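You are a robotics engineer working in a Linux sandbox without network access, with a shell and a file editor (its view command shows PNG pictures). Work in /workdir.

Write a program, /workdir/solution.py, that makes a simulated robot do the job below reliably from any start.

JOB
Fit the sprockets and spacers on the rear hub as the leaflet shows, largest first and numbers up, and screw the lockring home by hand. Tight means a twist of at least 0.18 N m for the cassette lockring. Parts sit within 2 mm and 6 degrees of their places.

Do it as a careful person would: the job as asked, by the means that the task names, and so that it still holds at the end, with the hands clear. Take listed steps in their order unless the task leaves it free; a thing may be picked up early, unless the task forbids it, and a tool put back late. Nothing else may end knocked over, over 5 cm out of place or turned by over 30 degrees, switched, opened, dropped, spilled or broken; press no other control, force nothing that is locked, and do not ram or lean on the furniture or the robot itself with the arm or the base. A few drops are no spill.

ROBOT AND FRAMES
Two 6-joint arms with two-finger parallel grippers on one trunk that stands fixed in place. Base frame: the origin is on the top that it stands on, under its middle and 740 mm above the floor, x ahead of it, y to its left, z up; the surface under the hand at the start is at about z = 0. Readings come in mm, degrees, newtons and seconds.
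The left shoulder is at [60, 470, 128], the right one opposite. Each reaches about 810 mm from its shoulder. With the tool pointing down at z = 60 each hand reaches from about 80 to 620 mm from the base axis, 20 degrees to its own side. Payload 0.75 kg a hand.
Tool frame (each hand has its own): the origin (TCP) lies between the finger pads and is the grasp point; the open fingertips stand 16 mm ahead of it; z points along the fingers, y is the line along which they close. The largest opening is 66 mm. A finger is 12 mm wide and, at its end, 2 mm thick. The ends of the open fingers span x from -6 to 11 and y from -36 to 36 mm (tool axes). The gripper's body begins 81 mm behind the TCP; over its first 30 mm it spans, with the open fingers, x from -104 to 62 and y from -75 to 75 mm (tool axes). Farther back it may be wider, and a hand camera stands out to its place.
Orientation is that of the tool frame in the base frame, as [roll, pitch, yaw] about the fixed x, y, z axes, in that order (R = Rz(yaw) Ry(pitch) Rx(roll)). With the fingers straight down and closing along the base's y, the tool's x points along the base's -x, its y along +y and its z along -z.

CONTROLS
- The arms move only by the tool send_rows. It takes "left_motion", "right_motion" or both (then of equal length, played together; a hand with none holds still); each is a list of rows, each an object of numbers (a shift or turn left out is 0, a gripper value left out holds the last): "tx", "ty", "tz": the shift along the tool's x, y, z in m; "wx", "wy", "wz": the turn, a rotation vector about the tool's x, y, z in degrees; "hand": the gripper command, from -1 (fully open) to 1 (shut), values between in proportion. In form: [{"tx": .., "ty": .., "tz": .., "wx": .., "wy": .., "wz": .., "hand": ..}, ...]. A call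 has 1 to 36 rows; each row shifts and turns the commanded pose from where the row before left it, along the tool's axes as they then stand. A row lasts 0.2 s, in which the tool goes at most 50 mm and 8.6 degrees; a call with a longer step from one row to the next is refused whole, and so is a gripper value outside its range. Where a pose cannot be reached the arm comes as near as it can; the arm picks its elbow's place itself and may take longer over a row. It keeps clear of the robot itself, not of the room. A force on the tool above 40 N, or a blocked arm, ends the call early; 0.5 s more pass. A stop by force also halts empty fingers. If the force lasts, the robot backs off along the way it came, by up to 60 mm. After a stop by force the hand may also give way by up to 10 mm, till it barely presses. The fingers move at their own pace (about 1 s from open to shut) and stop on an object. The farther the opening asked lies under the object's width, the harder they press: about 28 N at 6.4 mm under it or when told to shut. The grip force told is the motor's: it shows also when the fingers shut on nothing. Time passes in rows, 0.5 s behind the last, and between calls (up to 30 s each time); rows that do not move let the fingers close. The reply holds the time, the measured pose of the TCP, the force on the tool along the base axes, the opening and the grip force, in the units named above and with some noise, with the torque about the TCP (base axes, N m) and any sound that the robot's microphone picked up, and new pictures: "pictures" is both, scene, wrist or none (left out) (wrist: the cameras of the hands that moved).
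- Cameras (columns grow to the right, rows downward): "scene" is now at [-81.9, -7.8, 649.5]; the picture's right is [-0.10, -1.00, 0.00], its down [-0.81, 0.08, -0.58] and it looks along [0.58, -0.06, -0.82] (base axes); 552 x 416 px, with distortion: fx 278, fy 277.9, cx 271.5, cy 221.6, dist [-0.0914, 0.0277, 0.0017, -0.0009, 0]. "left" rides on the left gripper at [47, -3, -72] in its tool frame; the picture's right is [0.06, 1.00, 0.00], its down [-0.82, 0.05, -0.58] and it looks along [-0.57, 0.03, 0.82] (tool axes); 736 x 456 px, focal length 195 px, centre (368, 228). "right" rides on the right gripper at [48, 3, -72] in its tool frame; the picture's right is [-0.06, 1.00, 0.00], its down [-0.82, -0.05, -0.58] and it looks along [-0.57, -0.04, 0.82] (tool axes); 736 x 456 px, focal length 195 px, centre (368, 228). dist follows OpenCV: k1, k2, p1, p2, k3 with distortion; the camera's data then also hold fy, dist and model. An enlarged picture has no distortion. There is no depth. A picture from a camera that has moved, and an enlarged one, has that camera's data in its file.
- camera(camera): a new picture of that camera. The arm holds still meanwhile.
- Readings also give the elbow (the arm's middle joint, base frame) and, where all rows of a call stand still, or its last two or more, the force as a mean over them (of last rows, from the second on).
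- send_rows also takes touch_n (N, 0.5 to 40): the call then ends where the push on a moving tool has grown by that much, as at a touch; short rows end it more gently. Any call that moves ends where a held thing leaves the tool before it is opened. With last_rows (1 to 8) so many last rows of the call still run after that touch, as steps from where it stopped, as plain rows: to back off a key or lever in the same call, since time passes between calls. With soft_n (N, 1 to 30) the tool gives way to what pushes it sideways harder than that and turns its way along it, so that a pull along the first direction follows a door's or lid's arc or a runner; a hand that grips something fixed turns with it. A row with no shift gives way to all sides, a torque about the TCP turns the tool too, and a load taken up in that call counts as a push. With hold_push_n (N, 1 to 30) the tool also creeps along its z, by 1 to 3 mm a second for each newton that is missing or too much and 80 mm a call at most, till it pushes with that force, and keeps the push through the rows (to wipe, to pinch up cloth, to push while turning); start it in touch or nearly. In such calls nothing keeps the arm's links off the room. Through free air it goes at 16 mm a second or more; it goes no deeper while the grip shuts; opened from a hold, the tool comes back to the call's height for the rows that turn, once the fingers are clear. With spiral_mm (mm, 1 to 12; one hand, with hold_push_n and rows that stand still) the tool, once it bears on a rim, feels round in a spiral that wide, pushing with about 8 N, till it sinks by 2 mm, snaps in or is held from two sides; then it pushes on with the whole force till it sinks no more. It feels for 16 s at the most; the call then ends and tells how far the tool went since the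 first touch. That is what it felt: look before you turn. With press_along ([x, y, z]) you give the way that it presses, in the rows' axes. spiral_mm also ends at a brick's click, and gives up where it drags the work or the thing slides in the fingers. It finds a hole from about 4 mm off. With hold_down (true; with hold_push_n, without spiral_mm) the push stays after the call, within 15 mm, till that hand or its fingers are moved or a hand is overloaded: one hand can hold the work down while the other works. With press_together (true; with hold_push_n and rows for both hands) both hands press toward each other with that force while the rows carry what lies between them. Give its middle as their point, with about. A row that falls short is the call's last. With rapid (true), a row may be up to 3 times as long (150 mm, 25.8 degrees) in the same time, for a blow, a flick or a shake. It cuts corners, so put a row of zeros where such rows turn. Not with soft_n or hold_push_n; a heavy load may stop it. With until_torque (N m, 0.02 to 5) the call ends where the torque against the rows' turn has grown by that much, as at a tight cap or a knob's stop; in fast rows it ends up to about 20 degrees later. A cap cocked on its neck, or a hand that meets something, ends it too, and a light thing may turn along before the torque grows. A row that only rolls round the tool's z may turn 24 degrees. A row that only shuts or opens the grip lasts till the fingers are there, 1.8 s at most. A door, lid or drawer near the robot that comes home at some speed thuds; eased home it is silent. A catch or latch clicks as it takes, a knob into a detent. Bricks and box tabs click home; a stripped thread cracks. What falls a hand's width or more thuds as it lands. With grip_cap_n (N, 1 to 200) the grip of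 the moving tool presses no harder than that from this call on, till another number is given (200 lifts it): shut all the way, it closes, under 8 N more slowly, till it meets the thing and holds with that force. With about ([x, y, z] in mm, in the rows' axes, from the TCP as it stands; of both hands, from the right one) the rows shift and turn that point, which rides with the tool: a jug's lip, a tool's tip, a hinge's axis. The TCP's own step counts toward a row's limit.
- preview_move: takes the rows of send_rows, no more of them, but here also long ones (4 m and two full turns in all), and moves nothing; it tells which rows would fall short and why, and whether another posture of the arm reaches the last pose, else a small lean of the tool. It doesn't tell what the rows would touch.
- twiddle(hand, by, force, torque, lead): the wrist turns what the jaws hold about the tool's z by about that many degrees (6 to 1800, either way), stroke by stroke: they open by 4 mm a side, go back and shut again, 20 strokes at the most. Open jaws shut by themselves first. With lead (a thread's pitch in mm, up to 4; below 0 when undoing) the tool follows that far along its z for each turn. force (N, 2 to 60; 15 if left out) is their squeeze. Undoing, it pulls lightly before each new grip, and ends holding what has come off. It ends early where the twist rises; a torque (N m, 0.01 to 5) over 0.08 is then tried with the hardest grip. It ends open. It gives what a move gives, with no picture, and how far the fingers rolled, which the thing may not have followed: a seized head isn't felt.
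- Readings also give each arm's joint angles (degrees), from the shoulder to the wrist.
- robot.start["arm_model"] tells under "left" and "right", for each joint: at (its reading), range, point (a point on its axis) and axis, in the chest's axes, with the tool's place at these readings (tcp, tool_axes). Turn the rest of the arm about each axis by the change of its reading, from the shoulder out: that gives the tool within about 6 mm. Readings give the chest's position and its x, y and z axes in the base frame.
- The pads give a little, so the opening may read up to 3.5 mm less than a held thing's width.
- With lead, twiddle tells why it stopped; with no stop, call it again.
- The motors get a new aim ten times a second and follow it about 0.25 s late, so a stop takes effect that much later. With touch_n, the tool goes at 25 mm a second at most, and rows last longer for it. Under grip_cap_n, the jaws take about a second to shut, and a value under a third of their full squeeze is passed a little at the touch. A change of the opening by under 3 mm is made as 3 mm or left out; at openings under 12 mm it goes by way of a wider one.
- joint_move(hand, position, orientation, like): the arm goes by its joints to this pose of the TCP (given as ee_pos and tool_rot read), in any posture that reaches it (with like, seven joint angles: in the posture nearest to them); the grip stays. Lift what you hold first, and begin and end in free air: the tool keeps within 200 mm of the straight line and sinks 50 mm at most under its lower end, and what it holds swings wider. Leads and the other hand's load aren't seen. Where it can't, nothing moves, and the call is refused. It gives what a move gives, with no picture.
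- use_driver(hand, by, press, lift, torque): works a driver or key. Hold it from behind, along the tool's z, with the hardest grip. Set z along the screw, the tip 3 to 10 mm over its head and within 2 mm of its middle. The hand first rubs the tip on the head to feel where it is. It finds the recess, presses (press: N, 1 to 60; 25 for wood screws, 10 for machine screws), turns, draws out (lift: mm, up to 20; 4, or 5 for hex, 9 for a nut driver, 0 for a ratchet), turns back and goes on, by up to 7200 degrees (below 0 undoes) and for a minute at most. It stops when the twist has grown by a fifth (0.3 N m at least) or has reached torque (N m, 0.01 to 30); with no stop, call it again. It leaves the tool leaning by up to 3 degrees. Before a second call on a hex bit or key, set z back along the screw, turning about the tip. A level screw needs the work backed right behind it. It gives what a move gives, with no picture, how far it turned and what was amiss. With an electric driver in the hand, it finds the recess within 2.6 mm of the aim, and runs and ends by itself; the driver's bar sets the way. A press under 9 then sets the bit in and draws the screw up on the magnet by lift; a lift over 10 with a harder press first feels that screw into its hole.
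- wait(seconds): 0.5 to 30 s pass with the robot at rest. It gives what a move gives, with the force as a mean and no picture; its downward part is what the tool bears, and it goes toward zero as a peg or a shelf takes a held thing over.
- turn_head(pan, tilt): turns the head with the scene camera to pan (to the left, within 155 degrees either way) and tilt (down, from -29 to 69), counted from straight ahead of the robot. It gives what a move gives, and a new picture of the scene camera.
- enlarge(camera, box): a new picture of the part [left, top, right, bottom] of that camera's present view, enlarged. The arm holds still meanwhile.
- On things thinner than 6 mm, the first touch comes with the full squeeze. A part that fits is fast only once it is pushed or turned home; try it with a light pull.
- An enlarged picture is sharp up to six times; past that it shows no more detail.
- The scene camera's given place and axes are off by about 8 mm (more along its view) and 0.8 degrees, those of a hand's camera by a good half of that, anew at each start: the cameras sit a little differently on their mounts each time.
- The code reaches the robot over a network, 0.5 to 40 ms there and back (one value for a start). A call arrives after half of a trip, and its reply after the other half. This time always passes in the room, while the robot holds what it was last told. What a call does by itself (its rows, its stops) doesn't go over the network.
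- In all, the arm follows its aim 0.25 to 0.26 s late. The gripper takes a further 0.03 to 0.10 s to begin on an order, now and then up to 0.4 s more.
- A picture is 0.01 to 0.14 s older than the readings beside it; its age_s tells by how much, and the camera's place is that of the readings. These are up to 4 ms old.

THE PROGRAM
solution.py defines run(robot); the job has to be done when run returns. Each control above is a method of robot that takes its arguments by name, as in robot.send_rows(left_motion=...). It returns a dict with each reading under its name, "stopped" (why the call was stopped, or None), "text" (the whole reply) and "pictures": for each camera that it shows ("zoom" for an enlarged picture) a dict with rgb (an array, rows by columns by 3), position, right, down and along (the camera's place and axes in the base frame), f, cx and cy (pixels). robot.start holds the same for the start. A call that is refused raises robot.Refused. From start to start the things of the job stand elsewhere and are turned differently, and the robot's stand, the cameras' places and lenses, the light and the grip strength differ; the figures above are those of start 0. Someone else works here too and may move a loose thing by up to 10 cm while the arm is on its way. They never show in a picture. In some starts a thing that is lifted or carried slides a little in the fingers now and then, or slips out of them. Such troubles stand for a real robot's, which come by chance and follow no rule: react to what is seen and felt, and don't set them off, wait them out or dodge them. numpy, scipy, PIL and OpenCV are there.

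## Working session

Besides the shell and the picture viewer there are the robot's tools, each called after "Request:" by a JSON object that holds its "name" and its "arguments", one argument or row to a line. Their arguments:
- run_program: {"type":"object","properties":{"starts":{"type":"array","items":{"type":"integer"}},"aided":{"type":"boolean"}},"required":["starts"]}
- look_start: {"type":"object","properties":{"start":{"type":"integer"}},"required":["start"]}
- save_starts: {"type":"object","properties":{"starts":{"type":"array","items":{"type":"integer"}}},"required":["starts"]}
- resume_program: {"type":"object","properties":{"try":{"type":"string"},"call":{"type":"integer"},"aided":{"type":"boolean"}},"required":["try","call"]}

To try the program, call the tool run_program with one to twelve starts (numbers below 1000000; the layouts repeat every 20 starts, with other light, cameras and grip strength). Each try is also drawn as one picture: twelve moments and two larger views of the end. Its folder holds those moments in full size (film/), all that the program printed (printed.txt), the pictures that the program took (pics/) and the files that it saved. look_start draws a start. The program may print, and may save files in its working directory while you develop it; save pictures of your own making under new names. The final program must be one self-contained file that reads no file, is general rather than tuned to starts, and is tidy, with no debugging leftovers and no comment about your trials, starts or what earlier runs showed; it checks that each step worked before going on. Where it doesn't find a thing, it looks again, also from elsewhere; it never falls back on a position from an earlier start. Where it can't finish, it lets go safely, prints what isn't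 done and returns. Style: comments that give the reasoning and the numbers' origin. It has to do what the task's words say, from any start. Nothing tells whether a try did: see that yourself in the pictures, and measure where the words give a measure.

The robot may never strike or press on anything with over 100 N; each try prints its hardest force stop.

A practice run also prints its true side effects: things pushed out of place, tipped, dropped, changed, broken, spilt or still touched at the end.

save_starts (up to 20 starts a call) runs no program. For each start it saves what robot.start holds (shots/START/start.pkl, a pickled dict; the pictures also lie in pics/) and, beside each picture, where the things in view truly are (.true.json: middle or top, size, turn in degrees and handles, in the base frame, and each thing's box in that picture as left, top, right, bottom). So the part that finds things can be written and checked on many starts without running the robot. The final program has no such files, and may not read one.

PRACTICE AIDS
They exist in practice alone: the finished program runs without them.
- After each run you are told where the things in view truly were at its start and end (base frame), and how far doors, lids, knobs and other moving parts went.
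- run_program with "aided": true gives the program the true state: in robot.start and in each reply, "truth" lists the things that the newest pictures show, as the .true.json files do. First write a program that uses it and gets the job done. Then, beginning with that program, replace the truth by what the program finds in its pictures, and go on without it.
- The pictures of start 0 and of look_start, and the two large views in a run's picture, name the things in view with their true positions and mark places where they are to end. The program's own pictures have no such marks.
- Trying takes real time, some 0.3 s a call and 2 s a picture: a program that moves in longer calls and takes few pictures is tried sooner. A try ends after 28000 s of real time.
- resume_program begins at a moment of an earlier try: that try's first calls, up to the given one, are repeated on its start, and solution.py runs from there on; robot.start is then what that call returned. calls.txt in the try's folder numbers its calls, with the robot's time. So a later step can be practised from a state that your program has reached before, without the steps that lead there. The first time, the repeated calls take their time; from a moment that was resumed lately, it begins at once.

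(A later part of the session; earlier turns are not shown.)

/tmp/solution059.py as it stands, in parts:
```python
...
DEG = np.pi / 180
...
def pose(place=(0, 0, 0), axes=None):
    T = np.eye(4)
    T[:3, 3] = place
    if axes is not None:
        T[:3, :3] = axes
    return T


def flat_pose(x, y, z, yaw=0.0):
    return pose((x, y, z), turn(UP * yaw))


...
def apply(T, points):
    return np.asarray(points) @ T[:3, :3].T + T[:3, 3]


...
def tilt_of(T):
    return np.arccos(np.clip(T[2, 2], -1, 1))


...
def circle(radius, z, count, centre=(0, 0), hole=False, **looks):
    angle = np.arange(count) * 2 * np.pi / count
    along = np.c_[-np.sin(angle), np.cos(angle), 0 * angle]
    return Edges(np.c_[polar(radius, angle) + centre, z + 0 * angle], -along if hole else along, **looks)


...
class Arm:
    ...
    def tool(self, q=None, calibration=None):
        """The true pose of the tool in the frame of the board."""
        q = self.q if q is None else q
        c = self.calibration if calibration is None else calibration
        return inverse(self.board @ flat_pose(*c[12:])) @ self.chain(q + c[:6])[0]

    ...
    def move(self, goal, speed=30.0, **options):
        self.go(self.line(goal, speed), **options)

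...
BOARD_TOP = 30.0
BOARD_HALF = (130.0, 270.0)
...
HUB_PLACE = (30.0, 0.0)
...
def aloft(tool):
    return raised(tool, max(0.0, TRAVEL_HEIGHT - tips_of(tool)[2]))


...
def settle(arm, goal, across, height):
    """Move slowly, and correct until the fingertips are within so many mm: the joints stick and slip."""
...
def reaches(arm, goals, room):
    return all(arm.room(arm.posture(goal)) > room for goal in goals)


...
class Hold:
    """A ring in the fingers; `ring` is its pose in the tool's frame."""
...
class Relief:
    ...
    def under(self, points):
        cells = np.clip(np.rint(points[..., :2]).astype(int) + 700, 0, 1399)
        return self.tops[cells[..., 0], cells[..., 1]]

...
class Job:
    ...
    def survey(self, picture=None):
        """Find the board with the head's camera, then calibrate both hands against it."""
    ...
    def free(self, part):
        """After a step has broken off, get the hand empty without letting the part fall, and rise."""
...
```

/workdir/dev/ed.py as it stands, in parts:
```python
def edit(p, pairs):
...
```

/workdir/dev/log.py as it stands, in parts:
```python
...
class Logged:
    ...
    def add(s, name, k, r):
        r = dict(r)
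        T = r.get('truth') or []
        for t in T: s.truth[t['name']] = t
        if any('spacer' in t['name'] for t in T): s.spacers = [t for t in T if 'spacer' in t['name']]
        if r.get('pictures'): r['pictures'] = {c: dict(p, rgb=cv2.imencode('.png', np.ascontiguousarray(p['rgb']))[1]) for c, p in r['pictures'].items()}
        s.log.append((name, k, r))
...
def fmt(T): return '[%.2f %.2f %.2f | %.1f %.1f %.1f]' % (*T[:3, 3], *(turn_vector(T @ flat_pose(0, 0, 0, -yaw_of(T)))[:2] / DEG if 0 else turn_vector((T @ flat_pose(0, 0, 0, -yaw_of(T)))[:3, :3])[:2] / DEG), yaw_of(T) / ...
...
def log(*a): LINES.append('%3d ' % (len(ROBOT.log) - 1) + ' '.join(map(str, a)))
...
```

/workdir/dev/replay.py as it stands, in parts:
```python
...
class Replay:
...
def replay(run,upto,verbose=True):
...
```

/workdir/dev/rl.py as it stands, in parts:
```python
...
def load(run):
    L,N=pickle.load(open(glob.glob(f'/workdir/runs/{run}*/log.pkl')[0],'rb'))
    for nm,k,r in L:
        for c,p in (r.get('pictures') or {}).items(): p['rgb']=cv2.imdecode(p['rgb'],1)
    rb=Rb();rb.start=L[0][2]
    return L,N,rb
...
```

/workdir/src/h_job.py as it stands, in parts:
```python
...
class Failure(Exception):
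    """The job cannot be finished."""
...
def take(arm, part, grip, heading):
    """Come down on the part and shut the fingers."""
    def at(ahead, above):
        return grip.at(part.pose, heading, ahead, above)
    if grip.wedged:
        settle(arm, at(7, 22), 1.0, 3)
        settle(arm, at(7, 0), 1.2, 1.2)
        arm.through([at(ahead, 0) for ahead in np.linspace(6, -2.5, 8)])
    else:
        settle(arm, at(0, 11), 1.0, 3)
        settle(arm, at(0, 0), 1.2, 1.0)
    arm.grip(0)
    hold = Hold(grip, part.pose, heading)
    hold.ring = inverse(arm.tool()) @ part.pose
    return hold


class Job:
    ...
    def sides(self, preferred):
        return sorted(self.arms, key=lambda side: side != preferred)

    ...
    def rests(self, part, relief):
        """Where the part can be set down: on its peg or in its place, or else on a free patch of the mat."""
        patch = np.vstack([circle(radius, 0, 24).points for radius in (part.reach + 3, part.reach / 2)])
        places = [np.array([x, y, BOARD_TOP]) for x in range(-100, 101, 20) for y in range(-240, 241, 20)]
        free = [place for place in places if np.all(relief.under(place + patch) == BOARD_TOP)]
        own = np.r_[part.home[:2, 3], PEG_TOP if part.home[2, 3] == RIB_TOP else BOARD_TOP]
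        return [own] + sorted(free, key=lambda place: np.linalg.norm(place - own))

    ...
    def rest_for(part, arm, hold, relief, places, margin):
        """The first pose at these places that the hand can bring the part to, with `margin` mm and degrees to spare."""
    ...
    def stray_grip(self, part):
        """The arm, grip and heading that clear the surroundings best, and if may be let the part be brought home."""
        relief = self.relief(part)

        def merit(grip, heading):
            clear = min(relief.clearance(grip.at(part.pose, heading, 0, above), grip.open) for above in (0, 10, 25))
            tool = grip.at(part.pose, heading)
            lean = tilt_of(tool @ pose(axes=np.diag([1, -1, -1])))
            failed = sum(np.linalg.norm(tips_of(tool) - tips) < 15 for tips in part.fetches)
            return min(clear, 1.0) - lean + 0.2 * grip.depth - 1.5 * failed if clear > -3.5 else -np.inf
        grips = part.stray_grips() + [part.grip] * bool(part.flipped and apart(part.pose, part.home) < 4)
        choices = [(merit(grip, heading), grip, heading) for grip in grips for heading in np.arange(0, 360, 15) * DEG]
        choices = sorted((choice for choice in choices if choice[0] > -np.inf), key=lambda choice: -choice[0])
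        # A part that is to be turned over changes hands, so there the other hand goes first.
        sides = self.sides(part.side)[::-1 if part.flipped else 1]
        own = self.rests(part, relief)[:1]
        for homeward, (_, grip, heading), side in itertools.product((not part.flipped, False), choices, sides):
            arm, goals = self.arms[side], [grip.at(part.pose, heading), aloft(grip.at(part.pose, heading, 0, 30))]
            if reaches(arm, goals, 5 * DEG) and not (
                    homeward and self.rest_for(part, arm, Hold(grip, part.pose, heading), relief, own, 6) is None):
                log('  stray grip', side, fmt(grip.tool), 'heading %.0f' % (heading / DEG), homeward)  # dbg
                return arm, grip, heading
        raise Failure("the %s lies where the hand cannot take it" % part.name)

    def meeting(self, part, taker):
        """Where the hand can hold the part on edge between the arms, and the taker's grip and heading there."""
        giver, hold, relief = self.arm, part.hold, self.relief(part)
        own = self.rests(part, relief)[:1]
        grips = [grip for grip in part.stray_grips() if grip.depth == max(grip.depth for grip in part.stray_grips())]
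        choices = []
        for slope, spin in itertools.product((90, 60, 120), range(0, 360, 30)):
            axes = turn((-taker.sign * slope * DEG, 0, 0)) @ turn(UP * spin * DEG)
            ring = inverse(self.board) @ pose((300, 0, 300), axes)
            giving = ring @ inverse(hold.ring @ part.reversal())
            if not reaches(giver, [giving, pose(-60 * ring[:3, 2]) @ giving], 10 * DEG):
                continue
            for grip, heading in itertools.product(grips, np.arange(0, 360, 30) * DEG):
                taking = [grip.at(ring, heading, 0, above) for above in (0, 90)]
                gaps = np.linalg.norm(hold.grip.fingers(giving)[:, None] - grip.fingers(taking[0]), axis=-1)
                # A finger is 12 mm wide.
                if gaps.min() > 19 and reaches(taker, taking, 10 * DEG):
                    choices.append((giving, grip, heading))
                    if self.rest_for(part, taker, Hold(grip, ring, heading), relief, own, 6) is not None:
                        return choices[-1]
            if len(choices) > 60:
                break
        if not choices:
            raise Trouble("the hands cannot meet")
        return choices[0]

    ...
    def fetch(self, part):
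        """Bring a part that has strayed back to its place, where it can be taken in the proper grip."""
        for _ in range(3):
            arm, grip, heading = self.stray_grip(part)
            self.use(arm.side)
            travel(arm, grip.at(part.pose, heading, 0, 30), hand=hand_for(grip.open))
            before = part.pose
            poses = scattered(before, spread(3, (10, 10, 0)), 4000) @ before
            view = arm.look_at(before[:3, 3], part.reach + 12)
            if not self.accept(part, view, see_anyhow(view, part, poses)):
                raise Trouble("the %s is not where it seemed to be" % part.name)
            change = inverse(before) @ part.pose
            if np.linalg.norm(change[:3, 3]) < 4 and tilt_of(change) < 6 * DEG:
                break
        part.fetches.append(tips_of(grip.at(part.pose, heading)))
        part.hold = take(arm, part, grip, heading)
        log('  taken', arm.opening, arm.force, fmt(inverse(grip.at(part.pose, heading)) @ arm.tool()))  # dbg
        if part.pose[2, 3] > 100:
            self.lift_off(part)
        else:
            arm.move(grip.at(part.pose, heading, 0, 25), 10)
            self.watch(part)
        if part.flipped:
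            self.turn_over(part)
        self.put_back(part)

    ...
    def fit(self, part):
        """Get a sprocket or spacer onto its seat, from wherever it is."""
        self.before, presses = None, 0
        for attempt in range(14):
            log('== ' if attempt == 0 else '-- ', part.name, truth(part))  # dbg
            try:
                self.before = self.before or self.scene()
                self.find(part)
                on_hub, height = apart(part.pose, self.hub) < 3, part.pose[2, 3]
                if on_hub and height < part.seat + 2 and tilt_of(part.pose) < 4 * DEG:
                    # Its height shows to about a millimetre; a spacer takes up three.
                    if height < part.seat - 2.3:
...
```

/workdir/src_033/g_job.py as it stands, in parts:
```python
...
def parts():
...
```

```bash
cd /workdir && cat src/a_geom.py src/c_arm.py; cat dev/head.txt
```

```text
import itertools

import cv2
import numpy as np
from scipy.optimize import least_squares
from scipy.spatial.transform import Rotation

DEG = np.pi / 180
UP = np.array([0.0, 0.0, 1.0])


# ---------------------------------------------------------------------------
# Poses: 4 x 4 matrices in mm.  A twist is a shift and a rotation vector (rad).
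# ---------------------------------------------------------------------------

def turn(vector):
    return cv2.Rodrigues(np.asarray(vector, float))[0]


def turn_vector(matrix):
    return Rotation.from_matrix(matrix).as_rotvec()


def pose(place=(0, 0, 0), axes=None):
    T = np.eye(4)
    T[:3, 3] = place
    if axes is not None:
        T[:3, :3] = axes
    return T


def flat_pose(x, y, z, yaw=0.0):
    return pose((x, y, z), turn(UP * yaw))


def inverse(T):
    return pose(-T[:3, :3].T @ T[:3, 3], T[:3, :3].T)


def apply(T, points):
    return np.asarray(points) @ T[:3, :3].T + T[:3, 3]


def nudged(T, twist):
    """T moved by a twist in its own axes."""
    return T @ pose(twist[:3], turn(twist[3:]))


def twist_between(A, B):
    """The twist that nudges A into B."""
    D = inverse(A) @ B
    return np.r_[D[:3, 3], turn_vector(D[:3, :3])]


def raised(T, height):
    return pose(UP * height) @ T


def nearest_rotation(columns):
    U, _, V = np.linalg.svd(np.array(columns, float).T)
    return U @ V


def yaw_of(T):
    return np.arctan2(T[1, 0] - T[0, 1], T[0, 0] + T[1, 1])


def tilt_of(T):
    return np.arccos(np.clip(T[2, 2], -1, 1))


def wrapped(angle, period=2 * np.pi):
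    return (angle + period / 2) % period - period / 2


def spread(mm, degrees):
    """Six standard deviations of a twist."""
    return np.r_[np.broadcast_to(mm, 3), np.broadcast_to(degrees, 3) * DEG]


def polar(radius, angle):
    return np.stack([radius * np.cos(angle), radius * np.sin(angle)], -1)


# ---------------------------------------------------------------------------
# The arms
# ---------------------------------------------------------------------------

class Trouble(Exception):
    """A step did not work out."""


TIP = 16.0  # the fingertips stand this far ahead of the tool's origin

# A finger in the tool's frame, with y counted from its pad: two convex bodies round it.
FINGER_BODIES = [
    np.array([(9, -1, 17), (-2.5, -1, 17), (9, 3, 17), (-2.5, 3, 17),
              (19, 2, -35), (-21, 2, -35), (19, 26, -35), (-21, 26, -35)]),
    np.array([(x, y, z) for x in (-24, 24) for y in (-8, 47) for z in (-35, -62)])]


def hand_axes(heading, lean, camera_ahead):
    """Tool axes with the fingers leaning by `lean` from straight down toward `heading`.

    They close across the heading.  The camera is on the side that they lean
    toward (it then looks nearly straight down), or on the other.
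    """
    down = np.diag([1.0, -1.0, -1.0]) if camera_ahead else np.diag([-1.0, 1.0, -1.0])
    return turn(UP * heading) @ turn([0, -lean, 0]) @ down


def tips_at(place, axes):
    """The tool pose that puts the point between the fingertips at `place`."""
    return pose(np.asarray(place, float) - TIP * axes[:, 2], axes)


def tips_of(tool):
    return apply(tool, (0, 0, TIP))


def hand_for(opening):
    """The gripper command for an opening in mm."""
    return float(np.clip(1 - opening / 33.0, -1, 1))


def stride(twist):
    """The length of a step in mm; a row may go 50 mm or 8.6 degrees, so a radian counts as 300."""
    return max(np.linalg.norm(twist[:3]), 300 * np.linalg.norm(twist[3:]))


def eased(rows):
    """Shares of a way, easing in and out, that go no faster than it would in so many even rows."""
    t = np.linspace(0, 1, max(1, int(np.ceil(1.6 * rows))) + 1)[1:]
    return t * t * (3 - 2 * t)


def camera_pose(picture):
    return pose(picture["position"], nearest_rotation([picture[k] for k in ("right", "down", "along")]))


class Arm:
    """One arm: its joints as they read, where the hand then truly is, and its moves.

    The true hand is found by a calibration of 16 numbers: the zero of each joint,
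    the camera's seat, and the place and turn of the board against the base.
    """

    JOINTS = [0, 1, 3, 4, 5, 6]  # the third reading belongs to no joint
    DOUBT = np.r_[np.array([1, 1, 1, 3, 3, 4]) * DEG, spread((4, 4, 8), 0.5), [20, 20, 1.5, 0.06]]
    # Friction leaves each moving joint this far behind its command (measured).
    LAG = np.array([0.12, 0.6, 0.28, 0.1, 0.1, 0.06]) * DEG

    def __init__(self, robot, side):
        self.robot, self.side, self.sign = robot, side, 1 if side == "left" else -1
        start = robot.start
        model = start["arm_model"][side]
        chest = pose(start["chest position"], nearest_rotation(start["chest axes"]))
        self.q0 = np.array(model["at"])[self.JOINTS] * DEG
        self.limits = np.array(model["range"])[self.JOINTS] * DEG
        self.pivots = apply(chest, np.array(model["point"])[self.JOINTS])
        self.axes = np.array(model["axis"])[self.JOINTS] @ chest[:3, :3].T
        self.axes /= np.linalg.norm(self.axes, axis=1, keepdims=True)
        self.tool0 = chest @ pose(model["tcp"], nearest_rotation(model["tool_axes"]))
        self.board = np.eye(4)
        self.calibration = np.zeros(len(self.DOUBT))
        self.bias = np.zeros(3)
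        self.take(start)
        self.lens = {key: start["pictures"][side][key] for key in ("f", "cx", "cy")}
        self.lens["size"] = np.array(start["pictures"][side]["rgb"].shape[1::-1])
        self.mount = inverse(self.chain(self.q)[0]) @ camera_pose(start["pictures"][side])
        self.aim = self.q.copy()  # the command, as far as it is known

    # Kinematics

    def chain(self, q):
        """The tool's pose in the base frame, and its Jacobian."""
        T, axes, pivots = np.eye(4), [], []
        for axis, pivot, angle in zip(self.axes, self.pivots, q - self.q0):
            axes.append(T[:3, :3] @ axis)
            pivots.append(apply(T, pivot))
            R = turn(axis * angle)
            T = T @ pose(pivot - R @ pivot, R)
        T = T @ self.tool0
        return T, np.vstack([np.cross(axes, T[:3, 3] - pivots).T, np.transpose(axes)])

    def tool(self, q=None, calibration=None):
        """The true pose of the tool in the frame of the board."""
        q = self.q if q is None else q
        c = self.calibration if calibration is None else calibration
        return inverse(self.board @ flat_pose(*c[12:])) @ self.chain(q + c[:6])[0]

    def seat(self, calibration=None):
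        """The true pose of the camera in the tool's frame."""
        c = self.calibration if calibration is None else calibration
        return nudged(self.mount, c[6:12])

    def solve(self, goal, q, true=True):
        """Joint readings near q that put the tool at `goal`, or None."""
        lever = np.array([1, 1, 1, 200, 200, 200])
        if true:
            goal = self.board @ flat_pose(*self.calibration[12:]) @ goal
        for _ in range(50):
            T, jacobian = self.chain(q + true * self.calibration[:6])
            miss = lever * np.r_[goal[:3, 3] - T[:3, 3], turn_vector(goal[:3, :3] @ T[:3, :3].T)]
            if np.linalg.norm(miss) < 0.005:
                return q
            jacobian = jacobian * lever[:, None]
            step = np.linalg.solve(jacobian.T @ jacobian + np.eye(6), jacobian.T @ miss)
            q = q + step * min(1.0, 0.3 / np.abs(step).max())
        return None

    def trimmed(self, goal):
        """Joint readings that put the fingertips at those of `goal`, with the sticky shoulder left as it is."""
        others = np.eye(6)[[0, 2, 3, 4, 5]]

        def misses(change):
            tool = self.tool(self.q + change @ others)
            return np.r_[tips_of(tool) - tips_of(goal), 40 * twist_between(tool, goal)[3:]]
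        return self.q + least_squares(misses, np.zeros(5)).x @ others

    def room(self, q, caution=1.0):
        """How far the joints are from a limit, a stretched elbow or a straight wrist."""
        if q is None:
            return -np.inf
        margins = np.array([np.min(q - self.limits[:, 0]), np.min(self.limits[:, 1] - q), q[2], np.pi - q[2], q[4]])
        return np.min(margins - caution * np.array([2, 2, 24, 22, 14]) * DEG)

    def posture(self, goal):
        """The elbow-up posture for a pose, or None if there is none."""
        for roll in (0.0, 2.0, -2.0):
            q = self.solve(goal, np.r_[self.q0[0], 0.0, 80 * DEG, 0.0, 80 * DEG, roll])
            if q is not None:
                q[5] = wrapped(q[5])
                return q if self.room(q) > 0 else None
        return None

    def reconcile(self, pairs):
        """Find the camera's told seat, and the constant by which the told tool and camera disagree."""
        rows = np.vstack([np.c_[tool[:3, :3], np.eye(3)] for tool, _ in pairs] + [0.1 * np.eye(6)[3:]])
        shifts = np.concatenate([camera[:3, 3] - tool[:3, 3] for tool, camera in pairs] + [np.zeros(3)])
        place, self.bias = np.linalg.lstsq(rows, shifts, rcond=None)[0].reshape(2, 3)
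        self.mount = pose(place, nearest_rotation(sum(camera[:3, :3].T @ tool[:3, :3] for tool, camera in pairs)))

    def calibrate(self, sights):
        """Fit the calibration to the camera's sights of the board.  Returns how far each is missed."""
        def misses(c):
            rows = [c / self.DOUBT]
            for q, camera, root in sights:
                rows.append(root @ twist_between(np.eye(4), self.tool(q, c) @ self.seat(c) @ inverse(camera)))
            return np.concatenate(rows)
        result = least_squares(misses, self.calibration, x_scale=self.DOUBT, max_nfev=12)
        self.calibration = result.x
        return np.linalg.norm(result.fun[len(self.DOUBT):].reshape(-1, 6), axis=1)

    # Readings and pictures

    def take(self, reply):
        side = self.side
        axes = Rotation.from_euler("xyz", reply[side + "_tool_rot"], degrees=True).as_matrix()
        q = np.array(reply[side + "_joint angles"])[self.JOINTS] * DEG
        self.reading = pose(reply[side + "_ee_pos"], axes)
        exact = self.solve(pose(self.bias) @ self.reading, q, true=False)
        self.q = q if exact is None else exact  # the pose is told more finely than the joints
        self.opening = reply[side + "_opening"]
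        self.force = np.array(reply[side + "_force"])
        self.reply = reply

    def view(self, picture):
        self.q = self.joints_for(picture, self.q)
        return self.view_from(picture, self.q, self.opening)

    def joints_for(self, picture, near):
        q = self.solve(camera_pose(picture) @ inverse(self.mount), near, true=False)
        return near if q is None else q

    def view_from(self, picture, q, opening):
        view = View(picture, self.tool(q) @ self.seat())
        for side in (-1, 1):
            for body in FINGER_BODIES:
                view.hide(apply(self.tool(q), (body + [0, opening / 2, 0]) * [1, side, 1]))
        return view

    def look_at(self, point, radius):
        """An enlarged picture of a ball round a point."""
        lens, size = self.lens, self.lens["size"]
        x, y, z = apply(inverse(self.tool() @ self.seat()), point)
        if z < 20:
            raise Trouble("the %s camera faces away from what it should see" % self.side)
        centre = np.array([lens["cx"], lens["cy"]]) + lens["f"] * np.array([x, y]) / z
        # Past six times an enlargement shows no more.
        half = size / 2 * np.clip(2 * radius * lens["f"] * np.linalg.norm([x, y, z]) / z ** 2 / size[1], 1 / 6, 1)
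        centre = np.clip(centre, half, size - half)
        box = [int(round(v)) for v in np.r_[centre - half, centre + half]]
        return self.view(self.robot.enlarge(camera=self.side, box=box)["pictures"]["zoom"])

    # Moves

    def send(self, aims, hand=None, rest=2, **options):
        """Command these joint values, a row each, and rest.  Returns why it stopped, or None."""
        rows, before = [], self.chain(self.aim)[0]
        for self.aim in aims:
            after = self.chain(self.aim)[0]
            step = twist_between(before, after) / [1000, 1000, 1000, DEG, DEG, DEG]
            rows.append(dict(zip(("tx", "ty", "tz", "wx", "wy", "wz"), map(float, step))))
            before = after
        rows += [{} for _ in range(rest)]
        if hand is not None:
            rows[0]["hand"] = hand
        for first in range(0, len(rows), 36):
            try:
                self.take(self.robot.send_rows(**{self.side + "_motion": rows[first:first + 36]}, **options))
            except self.robot.Refused as refusal:
                self.aim = self.q.copy()
                raise Trouble("a move of the %s arm was refused: %s" % (self.side, refusal))
            if self.reply["stopped"]:
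                self.aim = self.q.copy()
                return self.reply["stopped"]
        if np.linalg.norm(twist_between(before, self.chain(self.q)[0])[:3]) > 35:
            self.aim = self.q.copy()
            return "it fell short"
        return None

    def follow(self, path, **options):
        """Take the joints through a path, leading each by its lag."""
        start, aims = self.q, []
        lead = np.clip(self.aim - self.q, -self.LAG, self.LAG)
        for before, q in zip([start] + path, path):
            lead = np.clip(lead + 4 * (q - before), -self.LAG, self.LAG)
            aims.append(q + lead)
        stopped = self.send(aims, **options)
        if stopped:
            raise Trouble("the %s arm was stopped: %s" % (self.side, stopped))
        return lead

    def path(self, poses):
        """The joint values for a row of poses, with more rows put in where a step is too long."""
        path, before = [self.q], self.tool()
        for goal in poses:
            twist = twist_between(before, goal)
            count = 1 + int(stride(twist) / 36)
            for share in np.arange(1, count + 1) / count:
                path.append(self.solve(nudged(before, twist * share), path[-1]))
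                if self.room(path[-1], 0.3) < 0:
                    raise Trouble("the %s arm cannot reach that far" % self.side)
            before = goal
        return path[1:]

    def line(self, goal, speed):
        """The joint path of a straight move; `speed` in mm a row."""
        start = self.tool()
        twist = twist_between(start, goal)
        return self.path([nudged(start, twist * share) for share in eased(stride(twist) / speed)])

    def swing(self, goal, speed=40.0):
        """The path straight through joint space to the joint values `goal`."""
        poses = [self.chain(q)[0] for q in np.linspace(self.q, goal, 11)]
        length = 10 * max(stride(twist_between(a, b)) for a, b in zip(poses, poses[1:]))
        return [self.q + (goal - self.q) * share for share in eased(length / speed)]

    def go(self, path, **options):
        """A move through free air, which also tells how the command lies against the readings."""
        lead = self.follow(path, **options)
        self.aim = self.aim + 0.7 * (self.q + lead - self.aim)

    def move(self, goal, speed=30.0, **options):
        self.go(self.line(goal, speed), **options)

    def through(self, poses):
        """Command a row for each pose, whether or not the hand can follow: it gives by about 1.5 N a mm."""
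        self.follow(self.path(poses))

    def grip(self, opening):
        """Ask for an opening in mm; the fingers take a second from open to shut."""
        self.send([], hand=hand_for(opening), rest=4 + int(abs(opening - self.opening) / 13))

    def relax(self):
        """Take back the command to where the hand is, so that it does not spring on when it lets go."""
        self.send([self.q])

    def roll(self, degrees, pace, **options):
        """Turn the wrist alone, `pace` degrees a row."""
        shares = np.linspace(0, 1, int(np.ceil(abs(degrees) / pace)) + 1)[1:]
        return self.send([self.aim + np.eye(6)[5] * degrees * DEG * share for share in shares], **options)
"""Fit the sprockets and spacers on the rear hub and screw the lockring home.

The arms' readings are some millimetres and degrees off, and the bores have only tenths of a
millimetre of play.  So each hand is first calibrated against the work board with its own camera.
Then every part is found by fitting its edges to a picture, taken, watched in the fingers, slid
onto the hub, and seen on its seat before the next one is touched.  A part that has been moved or
has slipped is searched for and brought back, turned over if need be.  The lockring is turned by
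the wrist, stroke by stroke, until it stands firm against the twist that is asked for.
"""
```

```bash
cd /workdir && sed -n 298,316p src/h_job.py; cat dev/ed.py build.sh final.sh; cat dev/x24.py; ls runs | tail -30; ls dev
```

```text
            guess = arm.tool() @ hold.ring
            fit = Fit([(arm.look_at(guess[:3, 3], part.reach + 8), part.shape)], guess, spread(3, 6), REACHES)
            log('  wedged still? %.2f' % fit.share)  # dbg
            if fit.share > 0.5:
                part.hold = hold
                arm.grip(0)
                raise Trouble("the %s sticks in the fingers" % part.name)

    def rests(self, part, relief):
        """Where the part can be set down: on its peg or in its place, or else on a free patch of the mat."""
        patch = np.vstack([circle(radius, 0, 24).points for radius in (part.reach + 3, part.reach / 2)])
        places = [np.array([x, y, BOARD_TOP]) for x in range(-100, 101, 20) for y in range(-240, 241, 20)]
        free = [place for place in places if np.all(relief.under(place + patch) == BOARD_TOP)]
        own = np.r_[part.home[:2, 3], PEG_TOP if part.home[2, 3] == RIB_TOP else BOARD_TOP]
        return [own] + sorted(free, key=lambda place: np.linalg.norm(place - own))

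    @staticmethod
    def rest_for(part, arm, hold, relief, places, margin):
        """The first pose at these places that the hand can bring the part to, with `margin` mm and degrees to spare."""
def edit(p, pairs):
    p='/workdir/src/'+p; s=open(p).read()
    for a,b in pairs:
        if isinstance(a,tuple):
            i=s.index(a[0]); j=s.index(a[1],i); s=s[:i]+b+s[j:]
        else:
            assert a in s,(p,a); s=s.replace(a,b)
    open(p,'w').write(s)
#!/bin/bash
# build.sh xN [state file]
cd /workdir; cat src/[a-z]_*.py dev/log.py dev/$1.py > solution.py
if [ -n "$2" ]; then echo "STATE = '$(base64 -w0 $2)'" >> solution.py; fi
python3 -m py_compile solution.py
#!/bin/bash
cd /workdir; cat dev/head.txt src/[a-z]_*.py | grep -v '# dbg$' > solution.py
python3 -m py_compile solution.py
def true_pose(part, job):
    job.scene(); return truth(part)
def experiment(robot):
    job = Job(robot); job.survey(robot.start["pictures"]["scene"])
    job.fit(job.parts[0]); job.fit(job.parts[1]); job.scene()
    open('state.pkl', 'wb').write(snapshot(job)); log('STATE')
    for k in ORDER:
        part = job.parts[k]; log('== ', part.name)
        job.before = job.scene()
        try:
            job.find(part)
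            first, second = job.headings(job.arm, part, part.pose)
            job.pick(part, first, False)
            job.turn_over(part)
            part.flipped = True
            job.put_back(part)
            part.flipped = False; part.strayed = True
            log('LAID', fmt(part.pose), true_pose(part, job))
        except Trouble as t:
            log('TROUBLE', t, truth(part)); job.free(part)
        try:
            for n in range(6):
                try:
                    job.find(part); log('FOUND', fmt(part.pose), part.flipped, truth(part))
                    if apart(part.pose, part.home) < 7 and job.ready(part): log('RECOVERED', true_pose(part, job)); break
                    job.fetch(part)
                except Trouble as t:
                    log('TROUBLE', t, truth(part)); job.free(part)
        except Failure as f: log('GAVE UP', f, true_pose(part, job))
    job.use(None)
ORDER = (4, 7, 8, 6, 2)
056_start79
057_start66
057_start68
057_start70
057_start71
057_start75
057_start76
057_start80
057_start86
058_start100
058_start106
058_start116
058_start75
058_start80
058_start86
058_start95
058_start96
059_start200
059_start201
059_start202
059_start203
059_start204
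059_start205
059_start206
059_start207
059_start208
059_start209
060_start207
060_start208
061_start208
att.py
ba.py
base.py
base2.py
bias.py
board0.py
calls.py
common.py
dims.py
dump.py
e1.py
e2.py
e3.py
e4.py
e5.py
ed.py
faces.py
finger.py
finger2.py
fitarm.py
head.txt
hubprof.py
hubtest.py
inhand.py
kin.py
lint.py
log.py
marks.py
mont.py
none.py
par.json
pics.py
plot.py
replay.py
res.py
rl.py
rl_old.py
seated.py
show.py
slides.py
stat.py
stations.py
t1.py
t17.py
t2.py
t3.py
t4.py
vis.py
x1.py
x10.py
x11.py
x12.py
x13.py
x14.py
x15.py
x16.py
x17.py
x18.py
x19.py
x2.py
x20.py
x21.py
x22.py
x23.py
x24.py
x25.py
x3.py
x4.py
x5.py
x6.py
x7.py
x8.py
x9.py
```

```bash
cd /workdir && cat runs/059_207/printed.txt 2>/dev/null | head -40; cat dev/replay.py; cat dev/x25.py; cat dev/calls.py; nproc
```

```text
# replay(run, upto): plays a logged run into the present code; returns the Job as it stood
exec(open('/workdir/dev/rl.py').read())
exec(open('/workdir/dev/log.py').read().replace('def run(robot)','def run_(robot)'))
class Stop(BaseException): pass
class Replay:
    def __init__(s,L,upto): s.L=L; s.start=L[0][2]; s.i=0; s.upto=upto; s.Refused=KeyError
    def __getattr__(s,name):
        def f(**k):
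            s.i+=1
            if s.i>s.upto or s.L[s.i][0]!=name: raise Stop((s.i,name,s.L[min(s.i,len(s.L)-1)][0]))
            return s.L[s.i][2]
        return f
def replay(run,upto,verbose=True):
    global ROBOT
    L,N,rb=load(run); ROBOT=r=Logged(Replay(L,upto)); r.add=lambda n,k,x,add=r.add:(add(n,k,dict(x,pictures=None)))
    job=Job(r); *stack,ring=job.parts
    init=Trouble.__init__
    def spy(s,*a):
        if verbose: print(len(r.log)-1,a,[f.name for f in traceback.extract_stack()[2:-1]])
        Exception.__init__(s,*a)
    Trouble.__init__=spy
    try:
        job.survey(r.start['pictures']['scene'])
        for p in stack: job.fit(p)
        job.lock(ring)
    except Stop as e: print('stopped',e)
    except Failure as e: print('failure',e)
    return job,L
def experiment(robot):
    job = Job(robot); job.survey(robot.start["pictures"]["scene"])
    rng = np.random.default_rng(int(abs(robot.start['left_ee_pos'][0]) * 1000))
    for part in job.parts:
        log('## ', part.name)
        try:
            job.find(part)
            first, second = job.headings(job.arm, part, part.pose)
            job.pick(part, first, False)
            arm, hold = job.arm, part.hold
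            post = part.post(job.hub[:3, 3], second - hold.bearing) @ flat_pose(0, 0, 0, rng.normal() * 5 * DEG)
            if isinstance(part, Lockring): post = flat_pose(*job.hub[:3, 3], second - hold.bearing)
            travel(arm, hold.over(post, 0, 0, 20, 0))
            job.hub = see_hub(job.watch(part), job.hub)
            off = rng.normal(size=2) * (0.7 if part is job.parts[0] else 1.5)
            settle(arm, hold.over(post, *off, 3, 0), 0.6, 2)
            job.let_go(part); log('RELEASED', off)
        except Trouble as t:
            log('TROUBLE', t, truth(part)); job.free(part)
        (job.lock if isinstance(part, Lockring) else job.fit)(part)
    job.use(None)
exec(open('/workdir/dev/rl.py').read())
L,N,rb=load(sys.argv[1]); side=sys.argv[2]
for i in range(int(sys.argv[3]),int(sys.argv[4])+1):
    n,k,r=L[i]
    rows=k.get(side+'_motion')
    if n!='send_rows' or not rows: print(i,n); continue
    tot=np.sum([[x.get(a,0) for a in ('tx','ty','tz','wx','wy','wz')] for x in rows],0)*[1000,1000,1000,1,1,1]
    print(i,len(rows),tot.round(1),rows[0].get('hand'),'|',r[side+'_ee_pos'],r[side+'_tool_rot'],r[side+'_opening'],r[side+'_force'],np.array(r[side+'_joint angles'])[[1,3]],(r['stopped'] or '')[:70])
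2
```

```bash
cd /workdir && rm -rf /tmp/src059 && cp -r src /tmp/src059 && python3 - <<'EOF'
exec(open('dev/ed.py').read())
edit('h_job.py',[
("""    else:
        settle(arm, at(0, 11), 1.0, 3)
        settle(arm, at(0, 0), 1.2, 1.0)
""","""    elif grip.open < grip.width + 8:
        # With so little room a finger could land on the rim and tip the part, so the fingers slide in from behind.
        settle(arm, at(-22, 11), 2.0, 3)
        settle(arm, at(-22, -2), 1.0, 1.5)
        arm.move(at(-2, -2), 4)
        settle(arm, at(0, 0), 1.2, 1.0)
    else:
        settle(arm, at(0, 11), 1.0, 3)
        settle(arm, at(0, 0), 1.2, 1.0)
"""),
('''        """The arm, grip and heading that clear the surroundings best, and if may be let the part be brought home."""
        relief = self.relief(part)
''','''        """The arm, grip and heading that clear the surroundings best and let the part be brought home, or near."""
        relief = self.relief(part)
        own, *free = self.rests(part, relief)

        def gets_to(place, arm, grip, heading):
            return self.rest_for(part, arm, Hold(grip, part.pose, heading), relief, [place], 6) is not None
'''),
(("        # A part that is to be turned over changes hands","    def meeting("),
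'''        ways = [(self.arms[side], grip, heading) for _, grip, heading in choices for side in self.sides(part.side)]
        if part.flipped:
            ways.sort(key=lambda way: way[0].side == part.side)  # it will change hands, so the other one goes first
        second_best = {}
        for way in ways:
            arm, grip, heading = way
            if reaches(arm, [grip.at(part.pose, heading), aloft(grip.at(part.pose, heading, 0, 30))], 5 * DEG):
                if part.flipped or gets_to(own, *way):
                    return way
                second_best.setdefault((arm, grip), way)
        if not second_best:
            raise Failure("the %s lies where the hand cannot take it" % part.name)
        # On the mat it may lie at any turn, so only the arm and the grip decide how near it gets.
        ways = list(second_best.values())
        return next((way for place in free for way in ways if gets_to(place, *way)), ways[0])

'''),
("""            arm, grip, heading = self.stray_grip(part)
""","""            arm, grip, heading = self.stray_grip(part)
            log('  stray grip', arm.side, fmt(grip.tool), 'heading %.0f' % (heading / DEG))  # dbg
"""),
("for attempt in range(14):","for attempt in range(20):"),
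])
EOF
cat dev/rl.py dev/log.py dev/none.py; ls runs/060_start208 runs/059_start207; du -sh runs; df -h /workdir | tail -1; ls runs/*/log.pkl* 2>/dev/null | wc -l
```

```text
import pickle,time,sys,glob
exec(''.join(open(f).read() for f in sorted(glob.glob('/workdir/src/[a-z]_*.py'))))
np.set_printoptions(precision=2,suppress=True,linewidth=190)
class Rb: pass
def load(run):
    L,N=pickle.load(open(glob.glob(f'/workdir/runs/{run}*/log.pkl')[0],'rb'))
    for nm,k,r in L:
        for c,p in (r.get('pictures') or {}).items(): p['rgb']=cv2.imdecode(p['rgb'],1)
    rb=Rb();rb.start=L[0][2]
    return L,N,rb
def sheet(ims,cols=2,out='/tmp/a.png',w=736,gamma=1):
    ims=[cv2.resize((255*(np.clip(i,0,255)/255.)**gamma).astype(np.uint8),(w,w*456//736),interpolation=cv2.INTER_AREA) for i in ims]
    ims+=[ims[0]*0]*(-len(ims)%cols)
    cv2.imwrite(out,np.vstack([np.hstack(ims[j:j+cols]) for j in range(0,len(ims),cols)])[...,::-1])
def overlay(v,shape,T,img=None,col=(0,255,0)):
    img=v.rgb.astype(np.uint8).copy() if img is None else img
    for e in shape:
        px,n,ok=v.trace(e.outline(apply(inverse(T),v.camera[:3,3])),e.along,T)
        for u in px[ok]: cv2.circle(img,(int(round(u[0]*16)),int(round(u[1]*16))),14,col,-1,cv2.LINE_AA,4)
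    return img
def state(N,name,rb=None):
    i,t,k=[n for n in N if n[1]=='state' and n[2]['name']==name][-1]
    arms=[]
    for d in pickle.loads(k['arms']):
        a=Arm.__new__(Arm);a.__dict__.update(d);arms.append(a)
    return i,arms,pickle.loads(k['more'])

import pickle, time, traceback, base64
np.set_printoptions(precision=2, suppress=True, linewidth=170)
class Logged:
    def __init__(s, robot):
        s.r = robot; s.start = robot.start; s.Refused = robot.Refused; s.log = []; s.truth = {}; s.spacers = []; s.hook = None; s.add('start', {}, robot.start); s.notes = []
    def add(s, name, k, r):
        r = dict(r)
        T = r.get('truth') or []
        for t in T: s.truth[t['name']] = t
        if any('spacer' in t['name'] for t in T): s.spacers = [t for t in T if 'spacer' in t['name']]
        if r.get('pictures'): r['pictures'] = {c: dict(p, rgb=cv2.imencode('.png', np.ascontiguousarray(p['rgb']))[1]) for c, p in r['pictures'].items()}
        s.log.append((name, k, r))
    def __getattr__(s, name):
        def f(**k):
            if s.hook: k = s.hook(name, k)
            r = getattr(s.r, name)(**k); s.add(name, k, r); return r
        return f
    def note(s, kind, **k): s.notes.append((len(s.log) - 1, kind, k))
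    def save(s): pickle.dump((s.log, s.notes), open('log.pkl', 'wb'))
def truth(part):
    T = ROBOT.truth
    if 'cassette work board' not in T: return ''
    key = {'17': 'seventeen', '15': 'fifteen', '13': 'thirteen', 'co': 'collared', 'lo': 'lockring', 'sp': 'cluster'}.get(part.name[:2])
    b = np.array(T['cassette work board']['centre']) * [1, 1, 0]
    ts = [t for n, t in T.items() if key in n] if key else ROBOT.spacers
    return 'TRUE ' + ' '.join('(%d %d %d y%d t%d)' % (*(t['centre'] - b), t['yaw'] + 90, t['tilt']) for t in ts)
def fmt(T): return '[%.2f %.2f %.2f | %.1f %.1f %.1f]' % (*T[:3, 3], *(turn_vector(T @ flat_pose(0, 0, 0, -yaw_of(T)))[:2] / DEG if 0 else turn_vector((T @ flat_pose(0, 0, 0, -yaw_of(T)))[:3, :3])[:2] / DEG), yaw_of(T) / DEG)
LINES = []
def log(*a): LINES.append('%3d ' % (len(ROBOT.log) - 1) + ' '.join(map(str, a)))
def note(view, shape, fit, tag, *more):
    ROBOT.note('fit', cam=view.camera, shape=[(e.points, e.along, e.wall) for e in shape], pose=fit.pose, tag=tag, share=fit.share); log(' %-8s' % tag, fmt(fit.pose), 'sh %.2f' % fit.share, *more)
whole = run
def run(robot):
    global ROBOT
    ROBOT = r = Logged(robot)
    try: experiment(r); log('DONE')
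    except (Trouble, Failure) as e: log('FAILED', e)
    except Exception: log(traceback.format_exc()[-900:])
    finally: r.save(); open('lines.txt', 'w').write('\n'.join(LINES) + '\n'); print(LINES[-1])
def snapshot(job):
    return pickle.dumps(dict(arms={s: {k: v for k, v in a.__dict__.items() if k not in ('robot', 'reply')} for s, a in job.arms.items()}, side=job.arm and job.arm.side,
                             poses=[p.pose for p in job.parts], hub=job.hub, board=job.board))
def restore(robot, blob):
    d = pickle.loads(blob); job = Job.__new__(Job); job.robot = robot; job.parts = cassette(); job.arms = {}
    for s, a in d['arms'].items():
        job.arms[s] = arm = Arm.__new__(Arm); arm.__dict__.update(a); arm.robot = robot; arm.take(robot.start)
    job.arm = job.arms.get(d['side']); job.hub, job.board = d['hub'], d['board']
    for p, T in zip(job.parts, d['poses']): p.pose = T
    return job
def experiment(robot): whole(robot)
runs/059_start207:
calls.txt
film
film.png
pics
printed.txt
solution.py

runs/060_start208:
calls.txt
film
film.png
lines.txt
log.pkl
pics
printed.txt
solution.py
9.7G	runs
/dev/vda        252G   12G   70G  15% /
148
```

```bash
cd /workdir && cat > dev/t5.py <<'EOF'
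exec(open('/workdir/dev/replay.py').read())
import io,contextlib
def calibrated(run):
    global ROBOT
    L,N,rb=load(run); ROBOT=r=Logged(Replay(L,200)); r.add=lambda n,k,x,add=r.add:(add(n,k,dict(x,pictures=None)))
    job=Job(r); job.survey(r.start['pictures']['scene']); return job
for run_ in sys.argv[1:]:
    job=calibrated(run_); print(run_, job.board[:2,3])
    for k,done in ((2,2),(4,4),(0,0),(7,7)):
        for p in job.parts: p.pose=p.home
        for p in job.parts[:done]: p.pose=flat_pose(*HUB_PLACE,p.seat)
        part=job.parts[k]
        relief=job.relief(part); own,*free=job.rests(part,relief)
        print(part.name,len(free),'free; nearest',free[:1],'farthest',free[-1:])
        for place in ([free[-1]] if free else [])+[np.array([-60,350*-np.sign(own[1]),0])]:
            part.pose=flat_pose(*place,0.7)
            for n in range(5):
                t=time.time()
                try: arm,grip,heading=job.stray_grip(part)
                except Failure as f: print('   ',f); break
                hold=Hold(grip,part.pose,heading)
                post=job.rest_for(part,arm,hold,relief,[own],1)
                home=post is not None
                if post is None: post=job.rest_for(part,arm,hold,relief,free,1)
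                print('   from',part.pose[:2,3],arm.side,'lean %.0f'%(tilt_of(grip.tool@pose(axes=np.diag([1,-1,-1])))/DEG),'->',None if post is None else post[:2,3],'HOME'*home,'%.0fs'%(time.time()-t))
                if home or post is None: break
                part.pose=post
EOF
(timeout 560 python3 dev/t5.py 060_start207 > /tmp/t5a.txt 2>&1 &) ; timeout 560 python3 dev/t5.py 058_start100 > /tmp/t5b.txt 2>&1; sleep 5; cat /tmp/t5a.txt /tmp/t5b.txt
```

```text
060_start207 [248.  28.]
17-tooth sprocket 14 free; nearest [array([   0., -180.,   30.])] farthest [array([  0., 220.,  30.])]
   from [  0. 220.] left lean 33 -> [   0. -180.]  23s
   from [   0. -180.] right lean 3 -> [  60. -215.] HOME 1s
   from [-60. 350.] left lean 33 -> [   0. -180.]  9s
   from [   0. -180.] right lean 3 -> [  60. -215.] HOME 1s
15-tooth sprocket 22 free; nearest [array([ -20., -160.,   30.])] farthest [array([  0., 220.,  30.])]
   from [  0. 220.] left lean 18 -> [ -65. -115.] HOME 5s
   from [-60. 350.] left lean 33 -> [ -20. -160.]  8s
   from [ -20. -160.] right lean 3 -> [ -65. -115.] HOME 1s
sprocket cluster 0 free; nearest [] farthest []
   from [ -60. -350.] right lean 3 -> None  9s
collared sprocket 66 free; nearest [array([ -20., -240.,   30.])] farthest [array([100., 240.,  30.])]
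   from [100. 240.] left lean 33 -> [ -20. -180.]  17s
   from [ -20. -180.] right lean 3 -> [ -65. -210.] HOME 1s
   from [-60. 350.] left lean 33 -> [ -20. -180.]  7s
   from [ -20. -180.] right lean 3 -> [ -65. -210.] HOME 1s
058_start100 [348.  24.]
17-tooth sprocket 14 free; nearest [array([   0., -180.,   30.])] farthest [array([  0., 220.,  30.])]
   from [  0. 220.] left lean 3 -> [ 60. 100.]  27s
   from [ 60. 100.] left lean 3 -> [ 60. 100.]  12s
   from [ 60. 100.] left lean 3 -> [ 60. 100.]  11s
   from [ 60. 100.] left lean 3 -> [ 60. 100.]  11s
   from [ 60. 100.] left lean 3 -> [ 60. 100.]  11s
   from [-60. 350.] left lean 3 -> [ 60. 100.]  24s
   from [ 60. 100.] left lean 3 -> [ 60. 100.]  10s
   from [ 60. 100.] left lean 3 -> [ 60. 100.]  10s
   from [ 60. 100.] left lean 3 -> [ 60. 100.]  10s
   from [ 60. 100.] left lean 3 -> [ 60. 100.]  10s
15-tooth sprocket 22 free; nearest [array([ -20., -160.,   30.])] farthest [array([  0., 220.,  30.])]
   from [  0. 220.] left lean 18 -> [ -65. -115.] HOME 5s
   from [-60. 350.] left lean 33 -> [ -20. -160.]  20s
   from [ -20. -160.] right lean 3 -> [ -65. -115.] HOME 1s
sprocket cluster 0 free; nearest [] farthest []
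   from [ -60. -350.] right lean 3 -> None  14s
collared sprocket 66 free; nearest [array([ -20., -240.,   30.])] farthest [array([100., 240.,  30.])]
   from [100. 240.] left lean 33 -> [ -40. -160.]  18s
   from [ -40. -160.] right lean 3 -> [ -65. -210.] HOME 1s
   from [-60. 350.] left lean 33 -> [ -40. -160.]  22s
   from [ -40. -160.] right lean 3 -> [ -65. -210.] HOME 1s
```

```bash
cd /workdir && python3 - <<'EOF'
exec(open('dev/ed.py').read())
edit('h_job.py',[
(('        """Where the part can be set down: on its peg','        own = np.r_[part.home'),
'''        """Where the part can be set down: on its peg or in its place, or else on a free patch, the nearest first."""
        patch = np.vstack([circle(radius, 0, 24).points for radius in (part.reach + 3, part.reach / 2)])
        # On the mat; and where the board stands far off, only the table before it is in reach of both arms.
        rows = [(x, BOARD_TOP) for x in range(-100, 101, 20)] + [(-BOARD_HALF[0] - part.reach - 25, 0)]
        places = [np.array([x, y, z]) for x, z in rows for y in range(-240, 241, 20)]
        free = [place for place in places
                if np.all(relief.under(place + patch) == place[2]) and apply(self.board, place)[0] > 85]
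'''),
("# On the mat it may lie at any turn","# On a free patch it may lie at any turn"),
])
EOF
ls runs | grep -E "start(9|29|49|1|21|41|61|12|32|72|6|26|46|66|86|106)$" | tr '\n' ' '; for r in runs/*start{9,29,49,41,61,72,86,106}; do ls $r/log.pkl 2>/dev/null; done
```

```text
002_start1 006_start9 007_start9 026_start1 026_start6 026_start9 027_start9 033_start21 033_start26 034_start26 034_start32 035_start26 036_start26 037_start26 038_start41 038_start46 039_start26 039_start29 039_start41 046_start26 054_start49 055_start12 056_start61 056_start66 056_start72 057_start66 057_start86 058_start106 058_start86 runs/006_start9/log.pkl
runs/007_start9/log.pkl
runs/026_start9/log.pkl
runs/027_start9/log.pkl
runs/039_start29/log.pkl
runs/054_start49/log.pkl
runs/038_start41/log.pkl
runs/039_start41/log.pkl
runs/056_start61/log.pkl
runs/056_start72/log.pkl
runs/057_start86/log.pkl
runs/058_start86/log.pkl
runs/058_start106/log.pkl
```

```bash
cd /workdir && sed -i 's/for k,done in ((2,2),(4,4),(0,0),(7,7)):/for k,done in ((2,2),(4,4),(1,1),(6,6)):/; s/for place in (\[free\[-1\]\] if free else \[\])+\[np.array(\[-60,350\*-np.sign(own\[1\]),0\])\]:/for place in [[p for p in free if p[2]>0][-1]]:/' dev/t5.py && (timeout 570 python3 dev/t5.py 054_start49 056_start61 > /tmp/t5a.txt 2>&1 &) ; timeout 560 python3 dev/t5.py 058_start100 058_start106 > /tmp/t5b.txt 2>&1; sleep 15; cat /tmp/t5a.txt /tmp/t5b.txt
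```

```text
054_start49 [292.  28.]
17-tooth sprocket 39 free; nearest [array([   0., -180.,   30.])] farthest [array([-189.96,  240.  ,    0.  ])]
   from [  0. 220.] left lean 33 -> [   0. -160.]  25s
   from [   0. -160.] right lean 3 -> [  60. -215.] HOME 1s
15-tooth sprocket 47 free; nearest [array([ -20., -160.,   30.])] farthest [array([-185.94,  240.  ,    0.  ])]
   from [  0. 220.] left lean 18 -> [ -65. -115.] HOME 5s
first spacer 81 free; nearest [array([-40., 120.,  30.])] farthest [array([-175.85, -240.  ,    0.  ])]
   from [   0. -240.] right lean 18 -> [-80.  89.] HOME 44s
13-tooth sprocket 57 free; nearest [array([   0., -120.,   30.])] farthest [array([-181.93,  240.  ,    0.  ])]
   from [-20. 220.] left lean 33 -> [   0. -100.]  20s
   from [   0. -100.] right lean 18 -> [  55. -110.] HOME 1s
056_start61 [288.  64.]
17-tooth sprocket 39 free; nearest [array([   0., -180.,   30.])] farthest [array([-189.96,  240.  ,    0.  ])]
   from [  0. 220.] left lean 33 -> [   0. -180.]  21s
   from [   0. -180.] right lean 3 -> [  60. -215.] HOME 1s
15-tooth sprocket 47 free; nearest [array([ -20., -160.,   30.])] farthest [array([-185.94,  240.  ,    0.  ])]
   from [  0. 220.] left lean 3 -> [ -65. -115.] HOME 1s
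first spacer 81 free; nearest [array([-40., 120.,  30.])] farthest [array([-175.85, -240.  ,    0.  ])]
   from [   0. -240.] right lean 33 -> [-80.  89.] HOME 73s
13-tooth sprocket 57 free; nearest [array([   0., -120.,   30.])] farthest [array([-181.93,  240.  ,    0.  ])]
   from [-20. 220.] left lean 33 -> [  55. -110.] HOME 8s
058_start100 [348.  24.]
17-tooth sprocket 39 free; nearest [array([   0., -180.,   30.])] farthest [array([-189.96,  240.  ,    0.  ])]
   from [  0. 220.] left lean 33 -> [-189.96 -200.  ]  32s
   from [-189.96 -200.  ] right lean 3 -> [  60. -215.] HOME 1s
15-tooth sprocket 47 free; nearest [array([ -20., -160.,   30.])] farthest [array([-185.94,  240.  ,    0.  ])]
   from [  0. 220.] left lean 18 -> [ -65. -115.] HOME 5s
first spacer 81 free; nearest [array([-40., 120.,  30.])] farthest [array([-175.85, -240.  ,    0.  ])]
   from [   0. -240.] right lean 33 -> [-80.  89.] HOME 73s
13-tooth sprocket 57 free; nearest [array([   0., -120.,   30.])] farthest [array([-181.93,  240.  ,    0.  ])]
   from [-20. 220.] left lean 33 -> [   0. -140.]  24s
   from [   0. -140.] right lean 3 -> [  55. -110.] HOME 1s
058_start106 [336.  64.]
17-tooth sprocket 39 free; nearest [array([   0., -180.,   30.])] farthest [array([-189.96,  240.  ,    0.  ])]
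   from [  0. 220.] left lean 33 -> [   0. -180.]  21s
   from [   0. -180.] right lean 3 -> [  60. -215.] HOME 1s
15-tooth sprocket 47 free; nearest [array([ -20., -160.,   30.])] farthest [array([-185.94,  240.  ,    0.  ])]
   from [  0. 220.] left lean 18 -> [ -65. -115.] HOME 4s
first spacer 81 free; nearest [array([-40., 120.,  30.])] farthest [array([-175.85, -240.  ,    0.  ])]
   from [   0. -240.] right lean 33 -> [-175.85   80.  ]  129s
   from [-175.85   80.  ] left lean 3 -> [-80.  89.] HOME 1s
13-tooth sprocket 57 free; nearest [array([   0., -120.,   30.])] farthest [array([-181.93,  240.  ,    0.  ])]
   from [-20. 220.] left lean 33 -> [   0. -120.]  19s
   from [   0. -120.] right lean 18 -> [  55. -110.] HOME 2s
```

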